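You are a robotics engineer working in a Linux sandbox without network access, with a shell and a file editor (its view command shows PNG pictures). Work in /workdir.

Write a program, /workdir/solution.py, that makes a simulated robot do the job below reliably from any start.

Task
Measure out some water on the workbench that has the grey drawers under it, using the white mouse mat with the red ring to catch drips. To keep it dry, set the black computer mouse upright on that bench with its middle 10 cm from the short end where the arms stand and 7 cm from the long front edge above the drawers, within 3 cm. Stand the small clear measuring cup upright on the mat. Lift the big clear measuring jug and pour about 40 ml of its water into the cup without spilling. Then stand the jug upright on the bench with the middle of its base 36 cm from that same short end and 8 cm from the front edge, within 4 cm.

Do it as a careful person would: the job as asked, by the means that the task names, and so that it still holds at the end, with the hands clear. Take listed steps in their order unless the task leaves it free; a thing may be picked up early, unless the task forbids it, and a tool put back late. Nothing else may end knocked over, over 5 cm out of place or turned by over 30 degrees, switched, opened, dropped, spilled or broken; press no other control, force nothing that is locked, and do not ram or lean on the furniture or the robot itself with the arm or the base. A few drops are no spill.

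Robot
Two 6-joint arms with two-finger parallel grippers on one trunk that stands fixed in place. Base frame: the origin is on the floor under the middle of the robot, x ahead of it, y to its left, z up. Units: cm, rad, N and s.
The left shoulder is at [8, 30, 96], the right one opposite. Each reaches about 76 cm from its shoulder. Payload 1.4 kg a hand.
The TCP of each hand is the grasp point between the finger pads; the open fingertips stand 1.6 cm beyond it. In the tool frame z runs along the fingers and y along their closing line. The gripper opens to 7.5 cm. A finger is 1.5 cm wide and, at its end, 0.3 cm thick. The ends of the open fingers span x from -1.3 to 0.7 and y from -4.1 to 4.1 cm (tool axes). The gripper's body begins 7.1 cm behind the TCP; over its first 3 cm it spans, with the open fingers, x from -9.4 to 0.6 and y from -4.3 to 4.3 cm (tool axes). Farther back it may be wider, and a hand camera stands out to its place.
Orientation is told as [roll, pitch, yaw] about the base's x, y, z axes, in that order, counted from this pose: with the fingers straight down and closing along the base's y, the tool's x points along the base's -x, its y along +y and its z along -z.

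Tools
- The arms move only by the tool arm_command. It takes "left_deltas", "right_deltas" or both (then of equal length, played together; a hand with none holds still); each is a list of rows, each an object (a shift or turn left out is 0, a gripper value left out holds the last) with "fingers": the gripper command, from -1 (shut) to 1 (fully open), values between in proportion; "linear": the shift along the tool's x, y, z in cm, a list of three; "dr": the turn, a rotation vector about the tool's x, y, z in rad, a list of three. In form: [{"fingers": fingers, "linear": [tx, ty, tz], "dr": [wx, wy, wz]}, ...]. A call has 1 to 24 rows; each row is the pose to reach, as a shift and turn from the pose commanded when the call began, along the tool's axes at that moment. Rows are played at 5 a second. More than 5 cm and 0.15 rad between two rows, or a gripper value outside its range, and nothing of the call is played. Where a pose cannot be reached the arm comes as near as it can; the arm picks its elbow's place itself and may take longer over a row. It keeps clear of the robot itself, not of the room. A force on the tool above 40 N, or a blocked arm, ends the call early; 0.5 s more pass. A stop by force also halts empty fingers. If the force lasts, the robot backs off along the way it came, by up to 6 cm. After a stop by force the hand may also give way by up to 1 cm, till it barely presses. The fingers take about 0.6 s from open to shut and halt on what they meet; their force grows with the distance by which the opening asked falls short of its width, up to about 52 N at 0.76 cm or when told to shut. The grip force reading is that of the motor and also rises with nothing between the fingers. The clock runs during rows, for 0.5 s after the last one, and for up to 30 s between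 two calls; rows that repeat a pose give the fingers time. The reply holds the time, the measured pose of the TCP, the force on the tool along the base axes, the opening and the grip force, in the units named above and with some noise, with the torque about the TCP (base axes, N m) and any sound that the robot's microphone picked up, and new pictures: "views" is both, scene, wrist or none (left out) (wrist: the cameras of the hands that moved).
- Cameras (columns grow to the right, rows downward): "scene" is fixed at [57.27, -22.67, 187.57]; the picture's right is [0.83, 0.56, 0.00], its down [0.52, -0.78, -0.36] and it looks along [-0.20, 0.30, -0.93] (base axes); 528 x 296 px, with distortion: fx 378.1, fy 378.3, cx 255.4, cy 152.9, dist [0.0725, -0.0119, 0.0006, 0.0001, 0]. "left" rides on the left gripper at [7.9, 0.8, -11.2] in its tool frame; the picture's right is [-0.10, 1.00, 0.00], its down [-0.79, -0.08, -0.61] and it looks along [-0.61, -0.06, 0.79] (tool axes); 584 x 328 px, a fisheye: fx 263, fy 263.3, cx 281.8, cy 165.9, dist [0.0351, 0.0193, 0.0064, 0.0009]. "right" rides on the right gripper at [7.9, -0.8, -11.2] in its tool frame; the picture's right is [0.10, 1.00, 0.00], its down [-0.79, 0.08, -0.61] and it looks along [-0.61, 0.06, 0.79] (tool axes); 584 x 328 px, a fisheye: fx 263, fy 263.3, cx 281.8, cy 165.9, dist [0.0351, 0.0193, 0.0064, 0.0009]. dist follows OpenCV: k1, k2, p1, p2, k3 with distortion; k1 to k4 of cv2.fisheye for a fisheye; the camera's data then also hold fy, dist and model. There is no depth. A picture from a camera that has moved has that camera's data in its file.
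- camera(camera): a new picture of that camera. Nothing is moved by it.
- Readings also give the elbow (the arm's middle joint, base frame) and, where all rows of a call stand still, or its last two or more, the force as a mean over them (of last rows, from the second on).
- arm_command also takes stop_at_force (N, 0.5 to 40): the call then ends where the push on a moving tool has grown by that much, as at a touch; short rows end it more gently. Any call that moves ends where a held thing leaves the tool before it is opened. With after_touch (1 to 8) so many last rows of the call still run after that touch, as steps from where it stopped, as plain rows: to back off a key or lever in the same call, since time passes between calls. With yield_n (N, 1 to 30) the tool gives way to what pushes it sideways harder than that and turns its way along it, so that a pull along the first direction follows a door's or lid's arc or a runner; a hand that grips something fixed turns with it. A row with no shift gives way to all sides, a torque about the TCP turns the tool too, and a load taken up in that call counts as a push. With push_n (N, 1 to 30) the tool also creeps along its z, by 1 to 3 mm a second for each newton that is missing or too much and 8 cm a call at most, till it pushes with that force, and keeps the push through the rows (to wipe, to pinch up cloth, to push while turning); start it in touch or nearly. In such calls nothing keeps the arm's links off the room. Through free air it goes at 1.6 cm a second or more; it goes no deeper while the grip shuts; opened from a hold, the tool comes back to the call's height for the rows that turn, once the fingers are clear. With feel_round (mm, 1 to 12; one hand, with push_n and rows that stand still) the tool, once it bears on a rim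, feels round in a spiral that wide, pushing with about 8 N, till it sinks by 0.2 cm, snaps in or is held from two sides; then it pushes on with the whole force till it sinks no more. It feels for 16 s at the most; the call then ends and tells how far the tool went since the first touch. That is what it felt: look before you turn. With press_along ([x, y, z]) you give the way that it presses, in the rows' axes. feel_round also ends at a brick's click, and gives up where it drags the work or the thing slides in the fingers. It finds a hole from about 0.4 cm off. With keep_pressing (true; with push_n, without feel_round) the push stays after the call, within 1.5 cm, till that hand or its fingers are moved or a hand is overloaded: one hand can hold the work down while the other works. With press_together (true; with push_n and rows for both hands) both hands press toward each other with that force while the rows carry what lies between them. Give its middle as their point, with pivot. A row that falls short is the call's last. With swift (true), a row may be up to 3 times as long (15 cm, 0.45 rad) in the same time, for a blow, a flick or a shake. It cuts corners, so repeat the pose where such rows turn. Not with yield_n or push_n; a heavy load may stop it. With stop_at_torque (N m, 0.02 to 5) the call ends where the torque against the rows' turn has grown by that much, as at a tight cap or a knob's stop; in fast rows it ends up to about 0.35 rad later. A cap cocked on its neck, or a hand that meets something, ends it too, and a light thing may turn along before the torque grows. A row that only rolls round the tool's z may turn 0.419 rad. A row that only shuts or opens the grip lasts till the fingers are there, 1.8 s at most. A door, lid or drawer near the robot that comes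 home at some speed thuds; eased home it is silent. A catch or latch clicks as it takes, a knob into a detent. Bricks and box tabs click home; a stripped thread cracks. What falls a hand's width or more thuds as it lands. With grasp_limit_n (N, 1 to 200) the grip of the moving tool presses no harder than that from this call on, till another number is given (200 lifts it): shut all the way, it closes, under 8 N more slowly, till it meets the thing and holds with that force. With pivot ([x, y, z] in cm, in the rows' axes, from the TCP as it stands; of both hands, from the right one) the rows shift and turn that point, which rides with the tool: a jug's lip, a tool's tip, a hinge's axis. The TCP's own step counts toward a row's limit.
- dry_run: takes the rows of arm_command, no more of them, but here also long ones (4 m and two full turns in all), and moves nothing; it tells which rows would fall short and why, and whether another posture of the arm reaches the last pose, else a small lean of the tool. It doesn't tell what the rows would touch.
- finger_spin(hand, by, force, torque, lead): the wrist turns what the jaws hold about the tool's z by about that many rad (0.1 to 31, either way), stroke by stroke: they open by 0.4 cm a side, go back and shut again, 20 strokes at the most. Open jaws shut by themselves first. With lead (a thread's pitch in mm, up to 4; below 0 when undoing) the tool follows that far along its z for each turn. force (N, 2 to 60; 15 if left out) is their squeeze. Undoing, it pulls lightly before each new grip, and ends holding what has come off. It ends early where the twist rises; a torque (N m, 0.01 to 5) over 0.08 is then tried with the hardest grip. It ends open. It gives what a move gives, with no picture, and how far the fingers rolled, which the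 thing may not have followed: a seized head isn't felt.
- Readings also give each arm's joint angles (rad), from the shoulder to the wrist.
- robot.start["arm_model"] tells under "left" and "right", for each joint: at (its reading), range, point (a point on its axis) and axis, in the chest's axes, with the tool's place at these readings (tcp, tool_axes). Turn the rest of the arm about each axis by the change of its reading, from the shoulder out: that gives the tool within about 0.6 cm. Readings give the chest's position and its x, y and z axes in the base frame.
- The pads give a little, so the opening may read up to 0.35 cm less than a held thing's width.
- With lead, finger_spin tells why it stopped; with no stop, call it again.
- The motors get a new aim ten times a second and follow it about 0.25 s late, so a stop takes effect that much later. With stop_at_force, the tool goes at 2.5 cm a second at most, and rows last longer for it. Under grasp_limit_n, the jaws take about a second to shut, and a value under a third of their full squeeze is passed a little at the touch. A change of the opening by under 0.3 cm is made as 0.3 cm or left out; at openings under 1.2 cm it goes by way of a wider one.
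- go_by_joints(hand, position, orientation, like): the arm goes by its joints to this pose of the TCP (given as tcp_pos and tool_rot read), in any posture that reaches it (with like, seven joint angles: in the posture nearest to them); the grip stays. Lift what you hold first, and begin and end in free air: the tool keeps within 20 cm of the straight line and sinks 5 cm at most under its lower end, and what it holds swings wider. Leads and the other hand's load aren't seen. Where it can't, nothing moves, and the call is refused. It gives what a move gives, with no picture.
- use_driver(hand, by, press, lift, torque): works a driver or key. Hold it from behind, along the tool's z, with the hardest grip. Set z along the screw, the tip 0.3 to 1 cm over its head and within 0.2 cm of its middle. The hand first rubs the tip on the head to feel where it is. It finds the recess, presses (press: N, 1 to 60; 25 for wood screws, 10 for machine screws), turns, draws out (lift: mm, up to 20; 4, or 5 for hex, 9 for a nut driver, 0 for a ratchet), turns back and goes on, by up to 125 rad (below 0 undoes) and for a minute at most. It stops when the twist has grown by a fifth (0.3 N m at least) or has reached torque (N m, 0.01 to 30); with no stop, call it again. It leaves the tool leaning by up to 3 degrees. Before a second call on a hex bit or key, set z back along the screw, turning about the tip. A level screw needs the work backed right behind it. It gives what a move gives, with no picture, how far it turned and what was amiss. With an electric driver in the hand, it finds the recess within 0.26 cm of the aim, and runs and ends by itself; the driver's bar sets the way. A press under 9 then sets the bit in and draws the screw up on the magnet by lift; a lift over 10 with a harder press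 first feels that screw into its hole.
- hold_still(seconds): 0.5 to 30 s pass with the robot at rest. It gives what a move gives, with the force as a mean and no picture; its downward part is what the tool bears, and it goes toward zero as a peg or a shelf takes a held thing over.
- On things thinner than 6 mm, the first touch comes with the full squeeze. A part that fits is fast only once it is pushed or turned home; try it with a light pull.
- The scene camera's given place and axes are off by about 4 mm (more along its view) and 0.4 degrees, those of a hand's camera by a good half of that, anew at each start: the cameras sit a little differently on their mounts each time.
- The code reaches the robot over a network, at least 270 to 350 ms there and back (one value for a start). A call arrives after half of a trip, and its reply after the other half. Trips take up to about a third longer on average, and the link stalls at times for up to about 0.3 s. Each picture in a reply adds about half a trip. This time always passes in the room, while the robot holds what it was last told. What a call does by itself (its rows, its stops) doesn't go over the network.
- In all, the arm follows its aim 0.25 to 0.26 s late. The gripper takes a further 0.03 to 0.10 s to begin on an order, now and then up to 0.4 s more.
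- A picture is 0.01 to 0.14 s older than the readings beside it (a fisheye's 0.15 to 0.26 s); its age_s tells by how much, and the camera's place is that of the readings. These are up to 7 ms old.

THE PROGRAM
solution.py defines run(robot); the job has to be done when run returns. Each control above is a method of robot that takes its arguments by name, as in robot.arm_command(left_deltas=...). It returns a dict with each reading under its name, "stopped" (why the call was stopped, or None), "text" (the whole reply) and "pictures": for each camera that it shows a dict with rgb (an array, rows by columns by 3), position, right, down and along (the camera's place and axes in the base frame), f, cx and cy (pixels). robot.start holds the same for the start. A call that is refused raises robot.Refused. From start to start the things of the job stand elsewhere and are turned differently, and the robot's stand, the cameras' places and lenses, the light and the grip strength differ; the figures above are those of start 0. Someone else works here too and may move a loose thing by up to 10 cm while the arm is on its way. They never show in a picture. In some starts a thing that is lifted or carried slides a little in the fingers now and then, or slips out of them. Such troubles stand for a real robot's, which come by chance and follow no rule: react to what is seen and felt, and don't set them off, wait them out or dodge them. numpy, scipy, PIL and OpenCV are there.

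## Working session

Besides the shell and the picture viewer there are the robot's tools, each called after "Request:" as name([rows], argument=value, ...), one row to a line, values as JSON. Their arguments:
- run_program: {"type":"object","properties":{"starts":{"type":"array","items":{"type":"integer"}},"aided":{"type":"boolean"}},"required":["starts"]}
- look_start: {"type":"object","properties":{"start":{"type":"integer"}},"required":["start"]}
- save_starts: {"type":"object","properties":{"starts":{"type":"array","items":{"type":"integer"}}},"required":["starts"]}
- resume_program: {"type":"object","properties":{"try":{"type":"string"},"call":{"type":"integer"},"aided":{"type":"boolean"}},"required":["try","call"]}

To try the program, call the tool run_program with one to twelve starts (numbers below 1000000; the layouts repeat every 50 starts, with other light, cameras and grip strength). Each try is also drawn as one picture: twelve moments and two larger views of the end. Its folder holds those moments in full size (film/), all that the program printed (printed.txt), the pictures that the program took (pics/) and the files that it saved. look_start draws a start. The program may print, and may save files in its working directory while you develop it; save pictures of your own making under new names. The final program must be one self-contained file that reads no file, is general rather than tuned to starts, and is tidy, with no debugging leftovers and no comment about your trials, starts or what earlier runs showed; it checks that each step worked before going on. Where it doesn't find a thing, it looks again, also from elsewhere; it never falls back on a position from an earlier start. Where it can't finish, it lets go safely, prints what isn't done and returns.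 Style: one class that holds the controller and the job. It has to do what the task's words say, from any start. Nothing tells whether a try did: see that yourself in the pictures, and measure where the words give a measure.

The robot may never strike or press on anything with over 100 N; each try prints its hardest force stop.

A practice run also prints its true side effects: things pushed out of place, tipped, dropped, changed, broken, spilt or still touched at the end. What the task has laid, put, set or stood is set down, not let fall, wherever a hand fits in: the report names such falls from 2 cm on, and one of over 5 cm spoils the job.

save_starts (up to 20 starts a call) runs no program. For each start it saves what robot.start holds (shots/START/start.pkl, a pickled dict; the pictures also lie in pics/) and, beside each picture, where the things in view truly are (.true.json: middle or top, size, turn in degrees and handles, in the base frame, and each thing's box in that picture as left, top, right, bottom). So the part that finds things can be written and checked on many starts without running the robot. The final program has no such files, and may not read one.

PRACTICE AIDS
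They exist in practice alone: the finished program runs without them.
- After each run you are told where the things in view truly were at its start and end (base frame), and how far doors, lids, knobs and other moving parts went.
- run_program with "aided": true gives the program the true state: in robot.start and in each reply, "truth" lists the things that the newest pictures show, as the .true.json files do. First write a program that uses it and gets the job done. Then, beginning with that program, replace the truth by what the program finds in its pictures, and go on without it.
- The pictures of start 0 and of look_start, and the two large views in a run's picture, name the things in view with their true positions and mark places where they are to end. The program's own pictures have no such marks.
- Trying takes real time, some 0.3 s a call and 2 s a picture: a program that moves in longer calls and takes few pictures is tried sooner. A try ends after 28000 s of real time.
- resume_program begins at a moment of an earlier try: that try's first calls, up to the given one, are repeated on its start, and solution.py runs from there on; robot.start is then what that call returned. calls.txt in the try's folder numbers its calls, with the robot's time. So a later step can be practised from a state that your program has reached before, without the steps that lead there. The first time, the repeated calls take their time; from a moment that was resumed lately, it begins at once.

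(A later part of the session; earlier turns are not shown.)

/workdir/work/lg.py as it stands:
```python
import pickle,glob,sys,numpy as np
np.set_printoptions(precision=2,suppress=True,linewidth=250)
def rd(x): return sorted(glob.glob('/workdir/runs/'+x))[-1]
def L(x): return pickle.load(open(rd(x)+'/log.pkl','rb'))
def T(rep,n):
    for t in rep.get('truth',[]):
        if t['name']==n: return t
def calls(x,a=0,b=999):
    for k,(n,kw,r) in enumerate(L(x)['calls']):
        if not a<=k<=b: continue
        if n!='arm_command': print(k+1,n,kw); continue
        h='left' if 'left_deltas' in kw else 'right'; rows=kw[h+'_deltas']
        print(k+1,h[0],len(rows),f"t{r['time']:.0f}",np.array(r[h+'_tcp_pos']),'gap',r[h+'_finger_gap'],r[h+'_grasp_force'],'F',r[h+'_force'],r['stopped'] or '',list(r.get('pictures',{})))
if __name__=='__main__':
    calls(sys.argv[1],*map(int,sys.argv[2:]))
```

```bash
cd /workdir/work; sed -n 1,400p job.py
```

```text
class Trouble(Exception):
    """A step did not work."""


def tool_axes(azimuth, pitch):
    """Tool pose whose fingers lean from straight down by `pitch` toward `azimuth` and close level."""
    return rot(azimuth * UP) @ rot([0, -pitch, 0]) @ FINGERS_DOWN


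def jug_axes(spout, tilt):
    return rot(spout * UP) @ rot([0, tilt, 0])


def wrap(angle):
    return (angle + np.pi) % (2 * np.pi) - np.pi


def forward(arm, q):
    """The TCP's place and axes at these joint angles, and the Jacobian there."""
    turns = Rotation.from_rotvec(arm.axes * (q - arm.at)[:, None]).as_matrix()
    R, t, points, axes = np.eye(3), np.zeros(3), [], []
    for point, axis, turn in zip(arm.points, arm.axes, turns):
        points.append(R @ point + t)
        axes.append(R @ axis)
        t, R = t + R @ (point - turn @ point), R @ turn
    p = R @ arm.tcp + t
    return p, R @ arm.tool, np.vstack([np.cross(axes, p - np.array(points)).T, np.transpose(axes)])


def inverse(arm, p, R, q):
    """Joint angles for a pose, or the nearest to it, found from `q`; and by how much they miss it."""
    scale = np.repeat([1.0, 20.0], 3)
    for _ in range(80):
        at, axes, jacobian = forward(arm, q)
        error = scale * np.r_[p - at, rotvec(R @ axes.T)]
        miss = np.linalg.norm(error)
        if miss < 0.003:
            break
        jacobian = scale[:, None] * jacobian
        pull = jacobian.T @ error
        jacobian[:, np.where(pull < 0, q <= arm.low, q >= arm.high)] = 0
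        step = np.linalg.solve(jacobian.T @ jacobian + (1 + 25 * miss) * np.eye(6), jacobian.T @ error)
        q = np.clip(q + step, arm.low, arm.high)
    return q, miss


def jug_water(volume, R):
    """For the jug turned by R: the middle of its water, and the surface's height over its foot."""
    height = JUG_CELLS @ R[2]
    level = np.partition(height, int(volume / JUG_CELL))[int(volume / JUG_CELL)]
    return JUG_CELLS[height <= level].mean(0), level


def jug_cells():
    cells = np.random.default_rng(0).uniform([-6, -6, 0.25], [6, 6, 14.5], (60000, 3))
    return cells[np.hypot(cells[:, 0], cells[:, 1]) < jug_radius(cells[:, 2]) - 0.15], 144 * 14.25 / len(cells)


FINGERS_DOWN = np.diag([-1.0, 1.0, -1.0])
JOINTS = [0, 1, 3, 4, 5, 6]
STIFFNESS = np.array([8000, 8000, 8000, 1000, 1000, 1000])
ERROR_SPREAD = np.r_[np.array([0.6, 0.7, 0.5, 2.8, 1.6, 1.7]) * DEG, 0.6, 0.6, 0.15, [0.2] * 3, [0.28 * DEG] * 3]
CAMERA_CORNER = np.array([9.4, 0.0, -12.0])
JUG_LIP = np.array([7.15, 0.0, 14.5])
JUG_CELLS, JUG_CELL = jug_cells()
JUG_WEIGHT = 1.8
HANDLE_WIDTHS = (0.6, 2.6)
WANTED_ML = 40.0
STREAM_LAG = 1.6
MOUSE_GOAL = (10.0, 5.7)
JUG_GOAL = (36.0, 7.1)


def cup_volume(level):
    """Millilitres in the cup when the water stands this high above its foot."""
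    depth = max(level - 0.2, 0.0)
    low, high = 2.4, 2.4 + 0.1 * depth
    return np.pi * depth * (low * low + low * high + high * high) / 3


def water_level(view, empty, cup):
    """The height on the cup's far wall up to which the view differs from that of the empty cup."""
    before, now = (cv2.GaussianBlur(v.log, (0, 0), 0.7) for v in (empty, view))
    ahead = rot(bearing(cup - empty.p) * UP)
    still = rings([(r, r, 0) for r in np.arange(4.0, 9.1, 0.25)], count=90)
    still = cup + still[(still[:, 0] < 0) | (abs(still[:, 1]) > 4.5)] @ ahead.T
    reference = sample(empty, before, still)
    still, reference = (x[np.nan_to_num(reference[:, 0]) > 4.2] for x in (still, reference))
    centre = view.c

    def misfit(x):
        view.c = centre + x[:2]
        return np.nan_to_num(sample(view, now, still) - reference - x[2:]).ravel()

    def slopes(x):
        return np.transpose([(misfit(x + 0.3 * e) - misfit(x - 0.3 * e)) / 0.6 for e in np.eye(5)])

    x = least_squares(misfit, np.zeros(5), slopes, loss="cauchy", f_scale=0.04, max_nfev=6).x
    view.c = centre + x[:2]
    heights = np.arange(0, 3.8, 0.04)
    around = np.array([heading(a) for a in np.linspace(-50, 50, 31) * DEG]) @ ahead.T
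    wall = cup + (2.4 + 0.1 * heights)[:, None, None] * around + heights[:, None, None] * UP
    change = sample(view, now, wall) - sample(empty, before, wall) - x[2:]
    share = np.clip((np.linalg.norm(np.nan_to_num(change), axis=2) - 0.05) / 0.08, 0, 1).mean(1)
    return heights[np.cumsum(share - 0.4).argmax()], share, x


class Job:
    def __init__(self, robot):
        self.robot, self.reply = robot, robot.start
        self.troubles, self.reason = (Trouble, robot.Refused), "it did not stay as it was left"
        self.left, self.right = (self.make_arm(name) for name in ("left", "right"))
        self.scene = make_view(robot.start["pictures"]["scene"])
        self.corner = self.empty = None
        self.jug = np.zeros(3)
        self.attempt, self.slips, self.poured, self.tilt = 0, 0, 0.0, 0.0

    def note(self, *things):
        pass

    # ---- arms ----

    def make_arm(self, name):
        start = self.robot.start
        model, chest = start["arm_model"][name], np.array(start["chest position"])
        limits = np.array(model["range"])[JOINTS]
        arm = SimpleNamespace(
            name=name, at=np.array(model["at"])[JOINTS], low=limits[:, 0], high=limits[:, 1],
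            points=np.array(model["point"])[JOINTS] + chest, axes=unit(np.array(model["axis"])[JOINTS]),
            tcp=np.array(model["tcp"]) + chest, tool=Rotation.from_matrix(np.transpose(model["tool_axes"])).as_matrix(),
            errors=np.zeros(15), sightings=[], tip=(0.27, None), trim=np.zeros(6), fingers=1.0, load=None)
        arm.goal = self.joints(arm)
        arm.command = p, R = forward(arm, arm.goal)[:2]
        camera = make_view(start["pictures"][name])
        arm.mount = (camera.p - p) @ R, R.T @ camera.R
        return arm

    def joints(self, arm):
        return np.array(self.reply[arm.name + "_joint angles"])[JOINTS]

    def gap(self, arm):
        return self.reply[arm.name + "_finger_gap"]

    def pose(self, arm, q=None, errors=None):
        """Where the TCP truly is at these joint readings (the latest, if none are given)."""
        errors = arm.errors if errors is None else errors
        p, R, _ = forward(arm, (self.joints(arm) if q is None else q) + errors[:6])
        return p + errors[6:9], R

    def camera_pose(self, arm, q, errors):
        p, R = self.pose(arm, q, errors)
        return p + R @ (arm.mount[0] + errors[9:12]), R @ rot(errors[12:]) @ arm.mount[1]

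    def solve(self, arm, p, R, near):
        """The joint readings at which the TCP truly has this pose, and by how much they miss it."""
        q, miss = inverse(arm, p - arm.errors[6:9], R, near + arm.errors[:6])
        return q - arm.errors[:6], miss

    def slack(self, arm, poses):
        """How far the joints stay from their limits over these poses; below 0 if one is out of reach."""
        q, least = arm.at, np.inf
        for p, R in poses:
            q, miss = self.solve(arm, p, R, q)
            least = min(least, (q - arm.low).min(), (arm.high - q).min(), 0.5 * q[2] - 0.1, 1 - 10 * miss)
        return least

    def sag(self, arm, q):
        """What must be added to the joints' aims to bear the jug."""
        if arm.load is None:
            return np.zeros(6)
        _, R, jacobian = forward(arm, q + arm.errors[:6])
        load = arm.load
        middle, _ = jug_water(load.volume, R @ load.R)
        water = 0.00981 * load.volume
        moment = R @ (water * (load.p + load.R @ middle) + JUG_WEIGHT * (load.p + load.R @ [-0.8, 0, 6.5]))
        return jacobian.T @ np.r_[(water + JUG_WEIGHT) * UP, np.cross(moment, UP)] / STIFFNESS

    def send(self, arm, aims, **options):
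        """Play these joint aims as rows, with more put between where they lie far apart."""
        poses, (p0, R0) = [], arm.command
        for q in aims:
            p, R, _ = forward(arm, q)
            turn = rotvec(R0.T @ R)
            n = int(max(np.linalg.norm(p - p0) / 4.8, np.linalg.norm(turn) / 0.14)) + 1
            poses += [(p0 + (p - p0) * k / n, R0 @ rot(turn * k / n)) for k in range(1, n + 1)]
            p0, R0 = p, R
        while poses:
            part, poses, (p0, R0) = poses[:24], poses[24:], arm.command
            rows = [{"fingers": arm.fingers, "linear": ((p - p0) @ R0).tolist(), "dr": rotvec(R0.T @ R).tolist()}
                    for p, R in part]
            extras = {k: v for k, v in options.items() if k != "views" or not poses}
            self.reply = self.robot.arm_command(**{arm.name + "_deltas": rows}, **extras)
            arm.command = part[-1]
            if self.reply["stopped"]:
                arm.goal = self.joints(arm)
                arm.command = forward(arm, arm.goal)[:2]
                raise Trouble(f"the {arm.name} arm was stopped: {self.reply['stopped']}")

    def follow(self, arm, poses, still=0, **options):
        """Go through these true poses of the TCP, and stay at the last for some rows."""
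        aims, q = [], arm.goal
        for p, R in poses:
            q, miss = self.solve(arm, p, R, q)
            if miss > 0.5:
                self.note("miss", miss, p)
            if miss > 5:
                raise Trouble(f"a pose is out of the {arm.name} arm's reach")
            aims.append(q + self.sag(arm, q) + arm.trim)
        arm.goal = q
        self.send(arm, aims + aims[-1:] * still, **options)

    def move(self, arm, p, R=None, step=3.5, turn=0.12, **options):
        """Go in a straight line, starting and ending softly."""
        p0, R0 = self.pose(arm, arm.goal)
        change = np.zeros(3) if R is None else rotvec(R0.T @ R)
        n = int(1.3 * max(np.linalg.norm(p - p0) / step, np.linalg.norm(change) / turn)) + 1
        shares = np.arange(1, n + 1) / n
        shares = shares - 0.3 * np.sin(2 * np.pi * shares) / (2 * np.pi)
        self.follow(arm, [(p0 + (p - p0) * s, R0 @ rot(change * s)) for s in shares], **options)

    def travel(self, arm, p, R):
        """A longer move of the empty hand."""
        arm.trim = np.zeros(6)
        self.move(arm, p, R)

    def hold(self, arm, rows=1, **options):
        self.send(arm, [arm.goal + self.sag(arm, arm.goal) + arm.trim] * rows, **options)

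    def settle(self, arm, within=0.2, tries=3):
        """Make up for what friction and load keep the hand short of its goal."""
        for _ in range(tries):
            (p, R), (goal, axes) = self.pose(arm), self.pose(arm, arm.goal)
            if np.linalg.norm(p - goal) < within and np.linalg.norm(rotvec(R @ axes.T)) < 0.08 * within:
                return
            lag = arm.goal - self.joints(arm)
            trim = arm.trim + 0.9 * lag / max(abs(lag).max() / 0.1, 1)
            arm.trim = trim / max(np.linalg.norm(forward(arm, arm.goal)[2][:3] @ trim) / 3.5, 1)
            self.hold(arm, 2)

    def grip(self, arm, opening, force=200):
        arm.fingers = opening / 3.75 - 1
        self.hold(arm, 7 if opening == 0 else 4, grasp_limit_n=force)

    def lower(self, arm, p, R):
        """Go down toward this pose till the hand is there or what it holds bears it."""
        self.move(arm, p, R, step=0.4)
        z, idle = self.pose(arm)[0][2], 0
        while z > p[2] and idle < 2:
            self.move(arm, self.pose(arm, arm.goal)[0] - 0.35 * UP)
            before, z = z, self.pose(arm)[0][2]
            idle = idle + 1 if before - z < 0.1 else 0
        if idle:
            self.move(arm, self.pose(arm, arm.goal)[0] + 0.35 * idle * UP)

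    def park(self, arm):
        """Go to a resting pose, and command it anew in case a row has fallen short."""
        aside = arm.points[0, 1] * (1 + 0.2 * (self.attempt % 2))
        self.travel(arm, np.array([30.0, aside, 106.0]), tool_axes(0, 25 * DEG))
        p, R = arm.command
        angles = Rotation.from_matrix(R @ FINGERS_DOWN).as_euler("xyz")
        with suppress(self.robot.Refused):
            self.reply = self.robot.go_by_joints(hand=arm.name, position=p.tolist(), orientation=angles.tolist(),
                                                 like=list(self.reply[arm.name + "_joint angles"]))

    # ---- seeing ----

    def survey(self):
        """Find the mat and the bench in the scene view, which then serves as the map for the hand cameras."""
        fit, mat, angle = find_mat(self.scene)
        self.note("mat", fit, mat, angle / DEG)
        if fit < 0.4:
            raise Trouble("the mat was not found")
        self.map, self.mat, self.mat_angle = self.scene, mat, angle
        self.wood = wood_likeness(self.scene, mat)
        if self.corner is None:
            fit, corner, self.front = find_bench(self.scene, self.wood)
            if fit < 0.2:
                raise Trouble("the bench's edges were not found")
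            self.corner = corner

    def bench_point(self, along, inward):
        return self.corner + along * heading(self.front) + inward * heading(self.front - 90 * DEG)

    def on_bench(self, points, margin=2.0):
        offset = (points - self.corner) @ rot(self.front * UP)
        return (offset[..., 0] > margin) & (-offset[..., 1] > margin) & (-offset[..., 1] < 45)

    def on_mat(self, points, margin=0.0):
        return (abs(((points - self.mat) @ rot(self.mat_angle * UP))[..., :2]) < MAT_HALF - margin).all(-1)

    def floor(self, point):
        return np.r_[point[:2], MAT_Z if self.on_mat(point) else BENCH_Z]

    def surface(self, eye, rays):
        """Where these rays meet the mat or the bench, and which of them do."""
        run = rays / np.minimum(rays[..., 2:], -1e-3)
        high, low = eye + run * (MAT_Z - eye[2]), eye + run * (BENCH_Z - eye[2])
        points = np.where(self.on_mat(high)[..., None], high, low)
        return points, (rays[..., 2] < -0.12) & (np.linalg.norm(points - eye, axis=-1) < 70) & self.on_bench(points, 0.7)

    def look_scene(self):
        self.scene = make_view(self.robot.camera(camera="scene")["pictures"]["scene"])
        return self.scene

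    def look(self, arm, learn=True):
        """A view from a hand, placed by the bench's pattern; each such view also calibrates the arm."""
        for _ in range(4):
            before = self.joints(arm)
            self.hold(arm, 2, views="wrist")
            view, q = make_view(self.reply["pictures"][arm.name]), self.joints(arm)
            if abs(q - before).max() < 0.2 * DEG:
                break
        if self.gap(arm) < 0.2:
            view.p, view.R = arm.mount
            arm.tip = max(arm.tip, find_fingertip(view), key=lambda found: found[0])
            self.note("tip", arm.name, *find_fingertip(view))
        view.p, view.R = guess = self.camera_pose(arm, q, arm.errors)
        information = register(view, self.map, self.surface) if learn else None
        self.note("look", arm.name, getattr(view, "agree", None), view.p - guess[0], rotvec(view.R @ guess[1].T) / DEG, view)
        if information is not None:
            spread = 2.5 * np.linalg.inv(information) + np.diag(np.repeat([0.05, 0.001], 3) ** 2)
            arm.sightings.append((q, view.p, view.R, np.linalg.inv(np.linalg.cholesky(spread))))
            self.calibrate(arm)
        return view

    def calibrate(self, arm):
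        """Fit the joints' offsets, the map's shift and the camera's mount to all placed views of this hand."""
        def misfit(scaled):
            parts, errors = [scaled], scaled * ERROR_SPREAD
            if arm.tip[1] is not None:
                tip = unit((FINGERTIP - arm.mount[0] - errors[9:12]) @ rot(errors[12:]) @ arm.mount[1])
                parts.append((tip - arm.tip[1]) / 0.004)
            for q, p, R, weight in arm.sightings:
                eye, axes = self.camera_pose(arm, q, errors)
                parts.append(weight @ np.r_[p - eye, rotvec(R @ axes.T)])
            return np.concatenate(parts)

        arm.errors = least_squares(misfit, arm.errors / ERROR_SPREAD, loss="soft_l1", f_scale=3, max_nfev=12).x * ERROR_SPREAD
        self.note("errors", arm.name, arm.errors)

    def eye_pose(self, arm, target, azimuth, distance, height, pitch, aside=0.0):
        """Pose that puts the hand's camera before a target, with the fingers turned aside by an angle."""
        R = tool_axes(azimuth + aside, pitch)
        eye = np.r_[(target - distance * heading(azimuth))[:2], BENCH_Z + height]
        return eye - R @ arm.mount[0], R

    def look_at(self, arm, target, azimuth, distance, height, pitch, aside=0.0):
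        """Look at a target from about this pose; the fingers may lean more, or turn toward the arm's line."""
        inward = np.sign(wrap(bearing(target - arm.points[0]) - azimuth - aside))
        for lean, turn in sorted(np.ndindex(6, 4), key=sum):
            pose = self.eye_pose(arm, target, azimuth, distance, height, pitch + 5 * DEG * lean, aside + 7 * DEG * inward * turn)
            if self.slack(arm, [pose]) > 0.05:
                self.travel(arm, *pose)
                return self.look(arm)
        raise Trouble("no pose was found to look from")

    # ---- mouse and cup ----

    def approach(self, place, azimuth, pitch, height, back, above):
        return place + (height + above) * UP - back * heading(azimuth), tool_axes(azimuth, pitch)

    def crowding(self, place, azimuth):
        """The share of the open fingers' way to this place that other things take up."""
        way = np.array([[x, side * y, 0] for x in np.arange(-4, 3.1, 0.5) for y in (3.5, 4.2, 4.9, 5.6) for side in (-1, 1)])
        way = way @ rot(azimuth * UP).T + place
        other = sample(self.map, self.wood, way) < 0.5
        return (other & self.on_bench(way, 1) & ~self.on_mat(way, -1)).mean()

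    def plan_way(self, arm, place, azimuths, goal, height, least):
        """The fingers' azimuths at a thing's place and at its goal, and the steepest pitch that reaches both."""
        outward = bearing(goal - arm.points[0])
        for azimuth in azimuths:
            end = np.clip(azimuth, outward - 22 * DEG, outward + 22 * DEG)
            for pitch in np.arange(least, 58, 3) * DEG:
                poses = [self.approach(point, angle, pitch, height, back, above)
                         for point, angle in ((place, azimuth), (goal, end))
                         for back, above in ((7, 5.5), (0, 2), (0, 0))]
                if self.slack(arm, poses) > 0.06:
                    return azimuth, end, pitch
        raise Trouble("no way was found to take the thing")

    def take(self, arm, place, azimuth, pitch, height, force, widths):
        """From just before a thing, put the fingers round it, grip it and lift it a little."""
        self.move(arm, *self.approach(place, azimuth, pitch, height, 4.5, 3.5), step=2)
        self.settle(arm, 0.3)
        self.move(arm, *self.approach(place, azimuth, pitch, height, 2, 1.2), step=1.2)
        self.settle(arm)
        self.move(arm, *self.approach(place, azimuth, pitch, height, 0, 0), step=1.0)
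        self.settle(arm, 0.25, 2)
        self.grip(arm, 0, force)
        self.note("taken", self.gap(arm), self.pose(arm)[0] - place)
        self.check_held(arm, widths)
        held = self.pose(arm)[0][2] - place[2]
        self.move(arm, *self.approach(place, azimuth, pitch, height, 0, 1.4), step=0.8)
        self.settle(arm, 0.4)
        self.check_held(arm, widths)
        return held

    def check_held(self, arm, widths):
        if not widths[0] < self.gap(arm) < widths[1]:
```

```bash
cd /workdir/work; sed -n 401,763p job.py; cat sm.py
```

```text
            raise Trouble(f"the {arm.name} hand does not hold its thing")

    def put(self, arm, goal, azimuth, pitch, held, widths):
        """Carry the held thing to its goal, lower it till it stands and let go."""
        self.move(arm, *self.approach(goal, azimuth, pitch, held, 0, 1.4), step=1.6, turn=0.06)
        self.check_held(arm, widths)
        self.settle(arm, 0.3)
        self.lower(arm, *self.approach(goal, azimuth, pitch, held, 0, 0))
        self.note("put", self.gap(arm), self.pose(arm)[0] - goal, held)
        self.check_held(arm, widths)
        self.let_go(arm)

    def let_go(self, arm):
        """Open the fingers and draw them back from whatever is between them."""
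        self.grip(arm, min(self.gap(arm) + 2.0, 7.5))
        p, R = self.pose(arm, arm.goal)
        self.move(arm, p - 7 * R[:, 2], step=1.2)
        self.move(arm, p - 10 * R[:, 2] + 4 * UP, step=2.5)

    def spot_mouse(self, views, centre, half):
        _, place, angle = search(views, MOUSE, "black", centre, half, 0.8, np.arange(-90, 90, 20) * DEG, self.on_bench)
        fit, place, angle = search(views, MOUSE, "black", self.floor(place), 1.2, 0.15, angle + np.arange(-15, 16, 3) * DEG)
        self.note("mouse", fit, place, angle / DEG)
        return fit, place, angle

    def shift_mouse(self, arm, within=1.3):
        self.survey()
        goal, widths = self.bench_point(*MOUSE_GOAL), (4.3, 6.8)
        fit, self.mouse, _ = self.spot_mouse([self.scene], self.bench_point(28, 20), 28)
        if fit > 0.2 and np.linalg.norm((self.mouse - goal)[:2]) < within:
            return True
        place = self.mouse if fit > 0.15 else (self.mat + goal) / 2
        outward = bearing(place - arm.points[0])
        arm.fingers = -1.0
        view = self.look_at(arm, place, outward + 15 * DEG * (self.attempt % 2), 27, 20, 25 * DEG, 20 * DEG)
        fit, place, angle = self.spot_mouse([self.scene, view], place, 3 if fit > 0.2 else 20)
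        if fit < 0.2:
            raise Trouble("the mouse was not found")
        angle, end, pitch = self.plan_way(arm, place, [outward + wrap(2 * (angle - outward)) / 2], goal, 2.3, 30)
        arm.fingers = 1.0
        self.travel(arm, *self.approach(place, angle, pitch, 2.3, 7, 5.5))
        fit, near, _ = search([self.look(arm)], MOUSE, "black", place, 1.5, 0.1, [angle])
        self.note("mouse near", fit, near - place)
        if fit < 0.25 or abs(near - place).max() > 1.4:
            raise Trouble("the mouse is not where it was")
        place = near - 0.7 * heading(angle) * ((near - place) @ heading(angle))
        held = self.take(arm, place, angle, pitch, 2.3, 20, widths)
        self.put(arm, goal, end, pitch, held, widths)
        return False

    def spot_cup(self, arm):
        def free(points):
            return self.on_bench(points, 1.0) & (np.linalg.norm(points - self.mouse, axis=1) > 5)

        arm.fingers = -1.0
        aims = (((17, 8), (27, -12)), ((12, -8), (23, 12)))[self.attempt % 2]
        views = [self.look_at(arm, self.bench_point(9, inward), self.front + turn * DEG, 24, 20, 35 * DEG)
                 for inward, turn in aims] + [self.scene]
        _, place, _ = search(views, CUP, "wall", self.bench_point(18, 22), 22, 0.5, allowed=free, spare=1)
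        fit, place, _ = search(views, CUP, "wall", self.floor(place), 0.9, 0.15, spare=1)
        self.note("cup", fit, place, [search([v], CUP, "wall", place, 0.3, 0.1)[0] for v in views], views)
        if fit < 0.2:
            raise Trouble("the cup was not found")
        return place

    def shift_cup(self, arm):
        self.survey()
        place, widths = self.spot_cup(arm), (4.6, 6.6)
        if np.linalg.norm(place - self.mat) > 2.5:
            outward = bearing(place - arm.points[0])
            ways = [(self.crowding(place, outward + turn) + 0.02 * abs(turn), outward + turn)
                    for turn in np.arange(-75, 76, 15) * DEG]
            angle, end, pitch = self.plan_way(arm, place, [a for cost, a in sorted(ways) if cost < 0.3], self.mat, 3.1, 35)
            self.note("cup way", angle / DEG, outward / DEG, pitch / DEG, self.crowding(place, angle))
            arm.fingers = 1.0
            self.travel(arm, *self.approach(place, angle, pitch, 3.1, 7.5, 5))
            fit, near, _ = search([self.look(arm)], CUP, "wall", place, 1.5, 0.1)
            self.note("cup near", fit, near - place)
            if fit < 0.22 or abs(near - place).max() > 1.4:
                raise Trouble("the cup is not where it was")
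            held = self.take(arm, near, angle, pitch, 3.1, 10, widths)
            self.put(arm, self.mat, end, pitch, held, widths)
            place = self.mat
        return self.watch_cup(arm, place)

    def watch_cup(self, arm, place):
        """Set the hand's camera before the cup, and tell whether that stands well on the mat."""
        arm.fingers = -1.0
        self.watch = self.look_at(arm, place, self.front + 10 * DEG, 20, 10.5, 45 * DEG, -27 * DEG)
        self.watch_read = make_view(self.reply["pictures"][arm.name])
        fit, self.cup, _ = search([self.watch], CUP, "wall", place, 2, 0.1)
        ring, mat = find_ring(self.watch)
        self.note("watch", fit, self.cup, self.cup - place, ring, mat - self.mat, self.watch)
        return fit > 0.27 and ring > 0.3 and np.linalg.norm(self.cup - mat) < 3.5

    def glance(self):
        """A new view from the resting hand that watches the cup, which must still be there."""
        view = make_view(self.robot.camera(camera=self.right.name)["pictures"][self.right.name])
        turn = self.watch.R @ self.watch_read.R.T
        view.p, view.R = self.watch.p + turn @ (view.p - self.watch_read.p), turn @ view.R
        return view

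    def cup_stands(self, view):
        fit, place, _ = search([view], CUP, "wall", self.cup, 2, 0.1)
        self.note("cup stands", fit, place - self.cup)
        return fit > 0.2 and np.linalg.norm(place - self.cup) < 1.0

    # ---- jug ----

    def spot_jug(self, arm):
        """The jug's foot, the direction of its spout and the height of its water."""
        def free(points):
            return self.on_bench(points, 4) & (np.linalg.norm(points - self.cup, axis=1) > 8)

        arm.fingers = -1.0
        across = self.front - 90 * DEG + 7 * DEG * (self.attempt % 2)
        view = self.look_at(arm, self.bench_point(44, 9), across + 55 * DEG, 32, 27, 25 * DEG, -20 * DEG)
        fit, axis, _ = search([self.scene, view], water_disc(5), "water", self.bench_point(44, 14), 26, 0.6, allowed=free)
        self.note("jug wide", fit, axis, self.scene, view)
        if fit < 0.3:
            raise Trouble("the jug was not found")
        views = [self.look_at(arm, axis, across + turn * DEG, distance, height, pitch * DEG, aside * DEG)
                 for turn, distance, height, pitch, aside in ((42, 30, 20, 40, -25), (22, 28, 17, 45, 28), (0, 27, 14, 52, 33))]
        _, axis, _ = search(views, JUG, "water", axis, 4, 0.5)
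        levels = np.arange(2, 11, 0.1)
        for _ in range(2):
            level = levels[np.argmax([search(views, water_disc(z), "water", axis, 0, 0.1)[0] for z in levels])]
            fit, axis, _ = search(views, water_disc(level), "water", axis, 0.6, 0.1)
        angles = np.arange(-180, 180, 0.5) * DEG
        scores = np.mean([handle_scores(view, axis, angles) for view in views], 0)
        self.note("jug", fit, axis, level, scores.max(), angles[scores.argmax()] / DEG, views)
        if fit < 0.6 or scores.max() < 0.12:
            raise Trouble("the jug is not where it was")
        return axis, wrap(angles[scores.argmax()] + np.pi), level

    def plan_grip(self, arm, axis, spout, side):
        """The pose in which the hand grips the jug's handle from the side, as low as its camera allows."""
        for pitch, skew in sorted(((p, s) for p in range(74, 93, 2) for s in (3, 0)), key=lambda way: way[0] - 2 * way[1]):
            azimuth = spout - side * (90 - skew) * DEG
            R = tool_axes(azimuth, pitch * DEG)
            bar = axis - (HANDLE_REACH + 0.15) * heading(spout) + 0.2 * heading(azimuth)
            height = 0.9 - CAMERA_CORNER @ R[2]
            if not self.on_bench(bar - 8.5 * heading(azimuth), 0):
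                height = min(height, 7.5)
            p = bar + height * UP
            if self.slack(arm, [(p - 7 * heading(azimuth), R), (p, R), (p + 3 * UP, R)]) > 0.04:
                self.note("grip plan", pitch, skew, height)
                return p, R
        raise Trouble("the jug's handle is out of reach")

    def take_jug(self, arm):
        """Grip the jug's handle and lift it a little."""
        self.bare = self.glance(), self.scene
        axis, spout, self.level = self.spot_jug(arm)
        stayed, self.jug = np.linalg.norm(axis - self.jug) < 0.8, axis
        side = np.sign(wrap(spout - bearing(axis - arm.points[0])))
        p, R = self.plan_grip(arm, axis, spout, side)
        arm.fingers = 3.3 / 3.75 - 1
        for back, step, within in ((7, 2.0, 0.5), (3.5, 1.0, 0.2), (1.2, 0.8, 0.2), (0, 0.8, 0.25)):
            self.move(arm, p - back * unit(R[:, 2] * [1, 1, 0]), R, step=step)
            self.settle(arm, within)
            if back > 3:
                fit, near, _ = search([self.look_scene()], water_disc(self.level), "water", axis, 3, 0.15)
                self.note("jug near", fit, near - axis)
                if np.linalg.norm(near - axis) > 0.8 if fit > 0.35 else not stayed:
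                    raise Trouble("the jug is not where it was")
        self.grip(arm, 0)
        self.check_held(arm, HANDLE_WIDTHS)
        p, R = self.pose(arm)
        gripped = (axis - p) @ R, R.T @ jug_axes(spout, 0)
        arm.load = SimpleNamespace(gripped=gripped, p=gripped[0], R=gripped[1], slip=np.zeros(6), side=side,
                                   volume=JUG_CELL * (JUG_CELLS[:, 2] < self.level).sum())
        self.note("jug taken", self.gap(arm), p, arm.load)
        self.send(arm, [arm.goal + arm.trim + share * self.sag(arm, arm.goal) for share in np.linspace(0.1, 0.9, 8)])
        self.move(arm, p + 2.5 * UP, R, step=0.5)
        self.settle(arm, 0.5)

    def hand_for(self, load, foot, R):
        """The TCP's pose when the held jug has this foot and these axes."""
        axes = R @ load.R.T
        return foot - axes @ load.p, axes

    def stand_pose(self, load, height):
        """The TCP's pose with the jug upright over its goal, the handle along the front edge."""
        R = jug_axes(self.front + (0 if load.side > 0 else np.pi), 0)
        return self.hand_for(load, self.bench_point(*JUG_GOAL) + height * UP, R)

    def pour_pose(self, load, spout, tilt):
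        """The TCP's pose with the jug's lip over the cup, as low as the jug's foot allows."""
        R = jug_axes(spout, tilt)
        drop = (JUG_LIP - [5, 0, 0]) @ R[2]
        clear = np.interp(tilt / DEG, [25, 42, 50], [4.5, 3.0, 1.0])
        beyond = np.interp(tilt / DEG, [0, 25, 35, 50], [-6, -1.8, -0.6, 0.8])
        lip = self.cup + beyond * heading(spout) + max(drop + clear, 7.3) * UP
        return self.hand_for(load, lip - R @ JUG_LIP, R)

    def track_jug(self, arm):
        """Correct the held jug's pose by sight, as it may have slid; tell whether it was seen and the cup stands."""
        self.check_held(arm, HANDLE_WIDTHS)
        views, load = (self.glance(), self.look_scene()), arm.load
        pairs = list(zip(views, self.bare))
        p, axes = self.pose(arm)
        gripped = p, p + axes @ load.gripped[0], axes @ load.gripped[1]
        found = []
        for lean in (0, -26, -17, -8, 8, 17, 26):
            _, slip = fit_jug(pairs, *gripped, load.volume, np.array([0, 0, -0.08 * abs(lean), lean * DEG, 0, 0]))
            found.append(fit_jug(pairs, *gripped, load.volume, slip))
        score, slip = max(found, key=lambda item: item[0])
        self.note("track", self.tilt / DEG, np.array([f[0] for f in found]).round(), slip[:3], slip[3:] / DEG, SimpleNamespace(gripped=gripped, volume=load.volume, slip=slip), views, self.bare)
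        if score < 18:
            return False
        foot, R = slid(*gripped, slip)
        load.p, load.R, load.slip = (foot - p) @ axes, axes.T @ R, slip
        return self.cup_stands(views[0])

    def check_jug(self, arm):
        if not self.track_jug(arm):
            raise Trouble("the jug or the cup is not where it should be")
        if (abs(arm.load.slip[2:4]) > [2.0, 9 * DEG]).any() and self.slips < 2:
            self.slips += 1
            raise Trouble("the jug has slid in the fingers")

    def tilt_jug(self, arm, end, step, **options):
        tilts, self.tilt = np.linspace(self.tilt, end, int(abs(end - self.tilt) / step) + 2)[1:], end
        self.follow(arm, [self.pour_pose(arm.load, self.spout, tilt) for tilt in tilts], **options)

    def gauge(self):
        """The millilitres in the cup."""
        view = self.glance()
        level, share, x = water_level(view, self.empty, self.cup)
        self.poured = cup_volume(level)
        self.note("gauge", level, self.poured, self.tilt / DEG, x[:2], view)

    def trickle(self, arm, limit):
        """Tip the jug on, little by little, till the cup will hold enough once the stream has ended."""
        history = [(self.reply["time"], self.poured)]
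        while self.tilt < limit and len(history) < 60:
            before, earlier = history[max(len(history) - 3, 0)]
            rate = max(self.poured - earlier, 0) / max(self.reply["time"] - before, 1)
            if self.poured + STREAM_LAG * rate > WANTED_ML - 2.5:
                break
            slow = rate < np.clip((WANTED_ML - self.poured) / 6, 1.3, 4)
            self.tilt_jug(arm, self.tilt + slow * (0.35 if self.poured < 3 else 0.22) * DEG, DEG)
            self.gauge()
            history.append((self.reply["time"], self.poured))

    def pour(self, arm):
        load, before = arm.load, self.poured
        self.move(arm, *self.stand_pose(load, 4.5), step=1.2, turn=0.04)
        self.settle(arm, 0.5)
        self.check_jug(arm)
        spouts = self.front + (np.arange(-35, 1, 5) if load.side > 0 else np.arange(-115, -175, -5)) * DEG
        self.spout = max(spouts, key=lambda spout: min(0.15, self.slack(
            arm, [self.pour_pose(load, spout, tilt * DEG) for tilt in (0, 25, 45, 65)])))
        brim = next(tilt for tilt in np.arange(20, 90, 0.25) * DEG
                    if jug_water(load.volume, jug_axes(0, tilt))[1] > JUG_LIP @ jug_axes(0, tilt)[2])
        self.note("brim", brim / DEG, self.spout / DEG)
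        self.move(arm, *self.pour_pose(load, self.spout, 0), step=1.5, turn=0.05)
        for end, step in ((brim - 22 * DEG, 2 * DEG), (brim - 11 * DEG, 1.5 * DEG), (brim - 5 * DEG, DEG)):
            self.tilt_jug(arm, end, step)
            self.settle(arm, 0.35)
            self.check_jug(arm)
        self.tilt_jug(arm, brim - 1.5 * DEG, 0.5 * DEG)
        self.settle(arm, 0.25)
        if self.poured < 5:
            self.empty = self.glance()
        self.note("empty", self.empty, self.cup, self.look_scene())
        for _ in range(3):
            self.trickle(arm, brim + 9 * DEG)
            tilt = self.tilt
            self.tilt_jug(arm, tilt - 5 * DEG, 3 * DEG, still=10)
            self.gauge()
            self.note("calm", self.poured)
            if self.poured > WANTED_ML - 3.5 or tilt >= brim + 9 * DEG:
                break
            self.tilt_jug(arm, tilt - DEG, 0.6 * DEG)
        load.volume -= self.poured - before

    def put_jug(self, arm):
        """Stand the jug at its goal and let go of it."""
        if self.gap(arm) > HANDLE_WIDTHS[0]:
            if self.tilt:
                self.tilt_jug(arm, 0, 2.5 * DEG)
            self.move(arm, *self.stand_pose(arm.load, 4.5), step=1.5, turn=0.05)
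            self.settle(arm, 0.5)
            self.track_jug(arm)
            for height in (4.5, 1.8):
                self.move(arm, *self.stand_pose(arm.load, height), step=1.0, turn=0.04)
            self.settle(arm, 0.4)
            self.lower(arm, *self.stand_pose(arm.load, -0.2))
            self.send(arm, [arm.goal + arm.trim + share * self.sag(arm, arm.goal) for share in np.linspace(0.9, 0, 10)])
            self.note("jug put", self.pose(arm), arm.trim / DEG, self.look_scene())
        arm.load, self.tilt = None, 0.0
        self.let_go(arm)

    def measure_out(self, arm):
        if not self.cup_stands(self.glance()):
            self.park(self.right)
            if not self.persist(self.shift_cup, self.right):
                raise Trouble("the cup could not be put back on the mat")
            self.look_scene()
        self.take_jug(arm)
        self.pour(arm)
        self.put_jug(arm)
        self.note("after", self.glance())
        return self.poured > WANTED_ML - 8

    def shift_jug(self, arm):
        fit, place, _ = search([self.scene], water_disc(self.level - 0.4), "water", self.bench_point(*JUG_GOAL), 2.5, 0.15)
        self.note("jug stands", fit, place - self.bench_point(*JUG_GOAL))
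        if fit > 0.35 and np.linalg.norm(place - self.bench_point(*JUG_GOAL)) < 2.2:
            return True
        if np.linalg.norm(self.spot_jug(arm)[0] - self.bench_point(*JUG_GOAL)) < 2.2:
            return True
        self.take_jug(arm)
        self.put_jug(arm)
        return False

    # ---- the job ----

    def persist(self, step, arm):
        """Run a step, and again after a fresh look at the bench, till it finds its work done; tell whether it did."""
        for self.attempt in range(6):
            try:
                self.park(arm)
                self.look_scene()
                if step(arm):
                    return True
            except self.troubles as trouble:
                self.note("trouble", str(trouble))
                self.reason = trouble
                self.back_off(arm)
        return False

    def back_off(self, arm):
        """Set down what the hand still holds and draw it back."""
        for _ in range(3):
            with suppress(*self.troubles):
                return self.put_jug(arm) if arm.load else self.let_go(arm)

    def run(self):
        steps = [("setting the mouse aside", self.shift_mouse, self.left),
                 ("standing the cup on the mat", self.shift_cup, self.right),
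                 ("pouring the water", self.measure_out, self.left),
                 ("standing the jug at its place", self.shift_jug, self.left),
                 ("checking the mouse's place", partial(self.shift_mouse, within=2.0), self.left)]
        with suppress(*self.troubles):
            self.survey()
        with suppress(*self.troubles):
            self.park(self.right)
        while steps and self.persist(*steps[0][1:]):
            steps.pop(0)
        for arm in (self.left, self.right):
            with suppress(*self.troubles):
                self.park(arm)
        if steps:
            print(f"Not done: {', '.join(step[0] for step in steps)} ({self.reason}).")
        else:
            print(f"Done: about {self.poured:.0f} ml are in the cup.")


def run(robot):
    Job(robot).run()
from lg import *; import os
DEG=np.pi/180
for d in sorted(sum((glob.glob('/workdir/runs/'+x) for x in sys.argv[1:]),[])):
    r=os.path.basename(d); N=L(r)['notes']; f=lambda k,i=2:[n[i] for n in N if n[1]==k]
    lo=lambda k,i=2: '%.2f'%min(f(k,i) or [9])
    print(r[9:],'mouse',lo('mouse'),lo('mouse near'),'cup',lo('cup'),lo('cup near'),lo('watch'),lo('cup stands'),'jug',lo('jug wide'),lo('jug'),lo('jug',5),lo('jug near'),lo('jug stands'),'trk %d'%min([max(x) for x in f('track',3)] or [0]),'agree',min([x or 0 for x in f('look',3)]),'miss %.1f'%max(f('miss') or [0]),np.round(f('calm')),[x[:22] for x in f('trouble')])
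```

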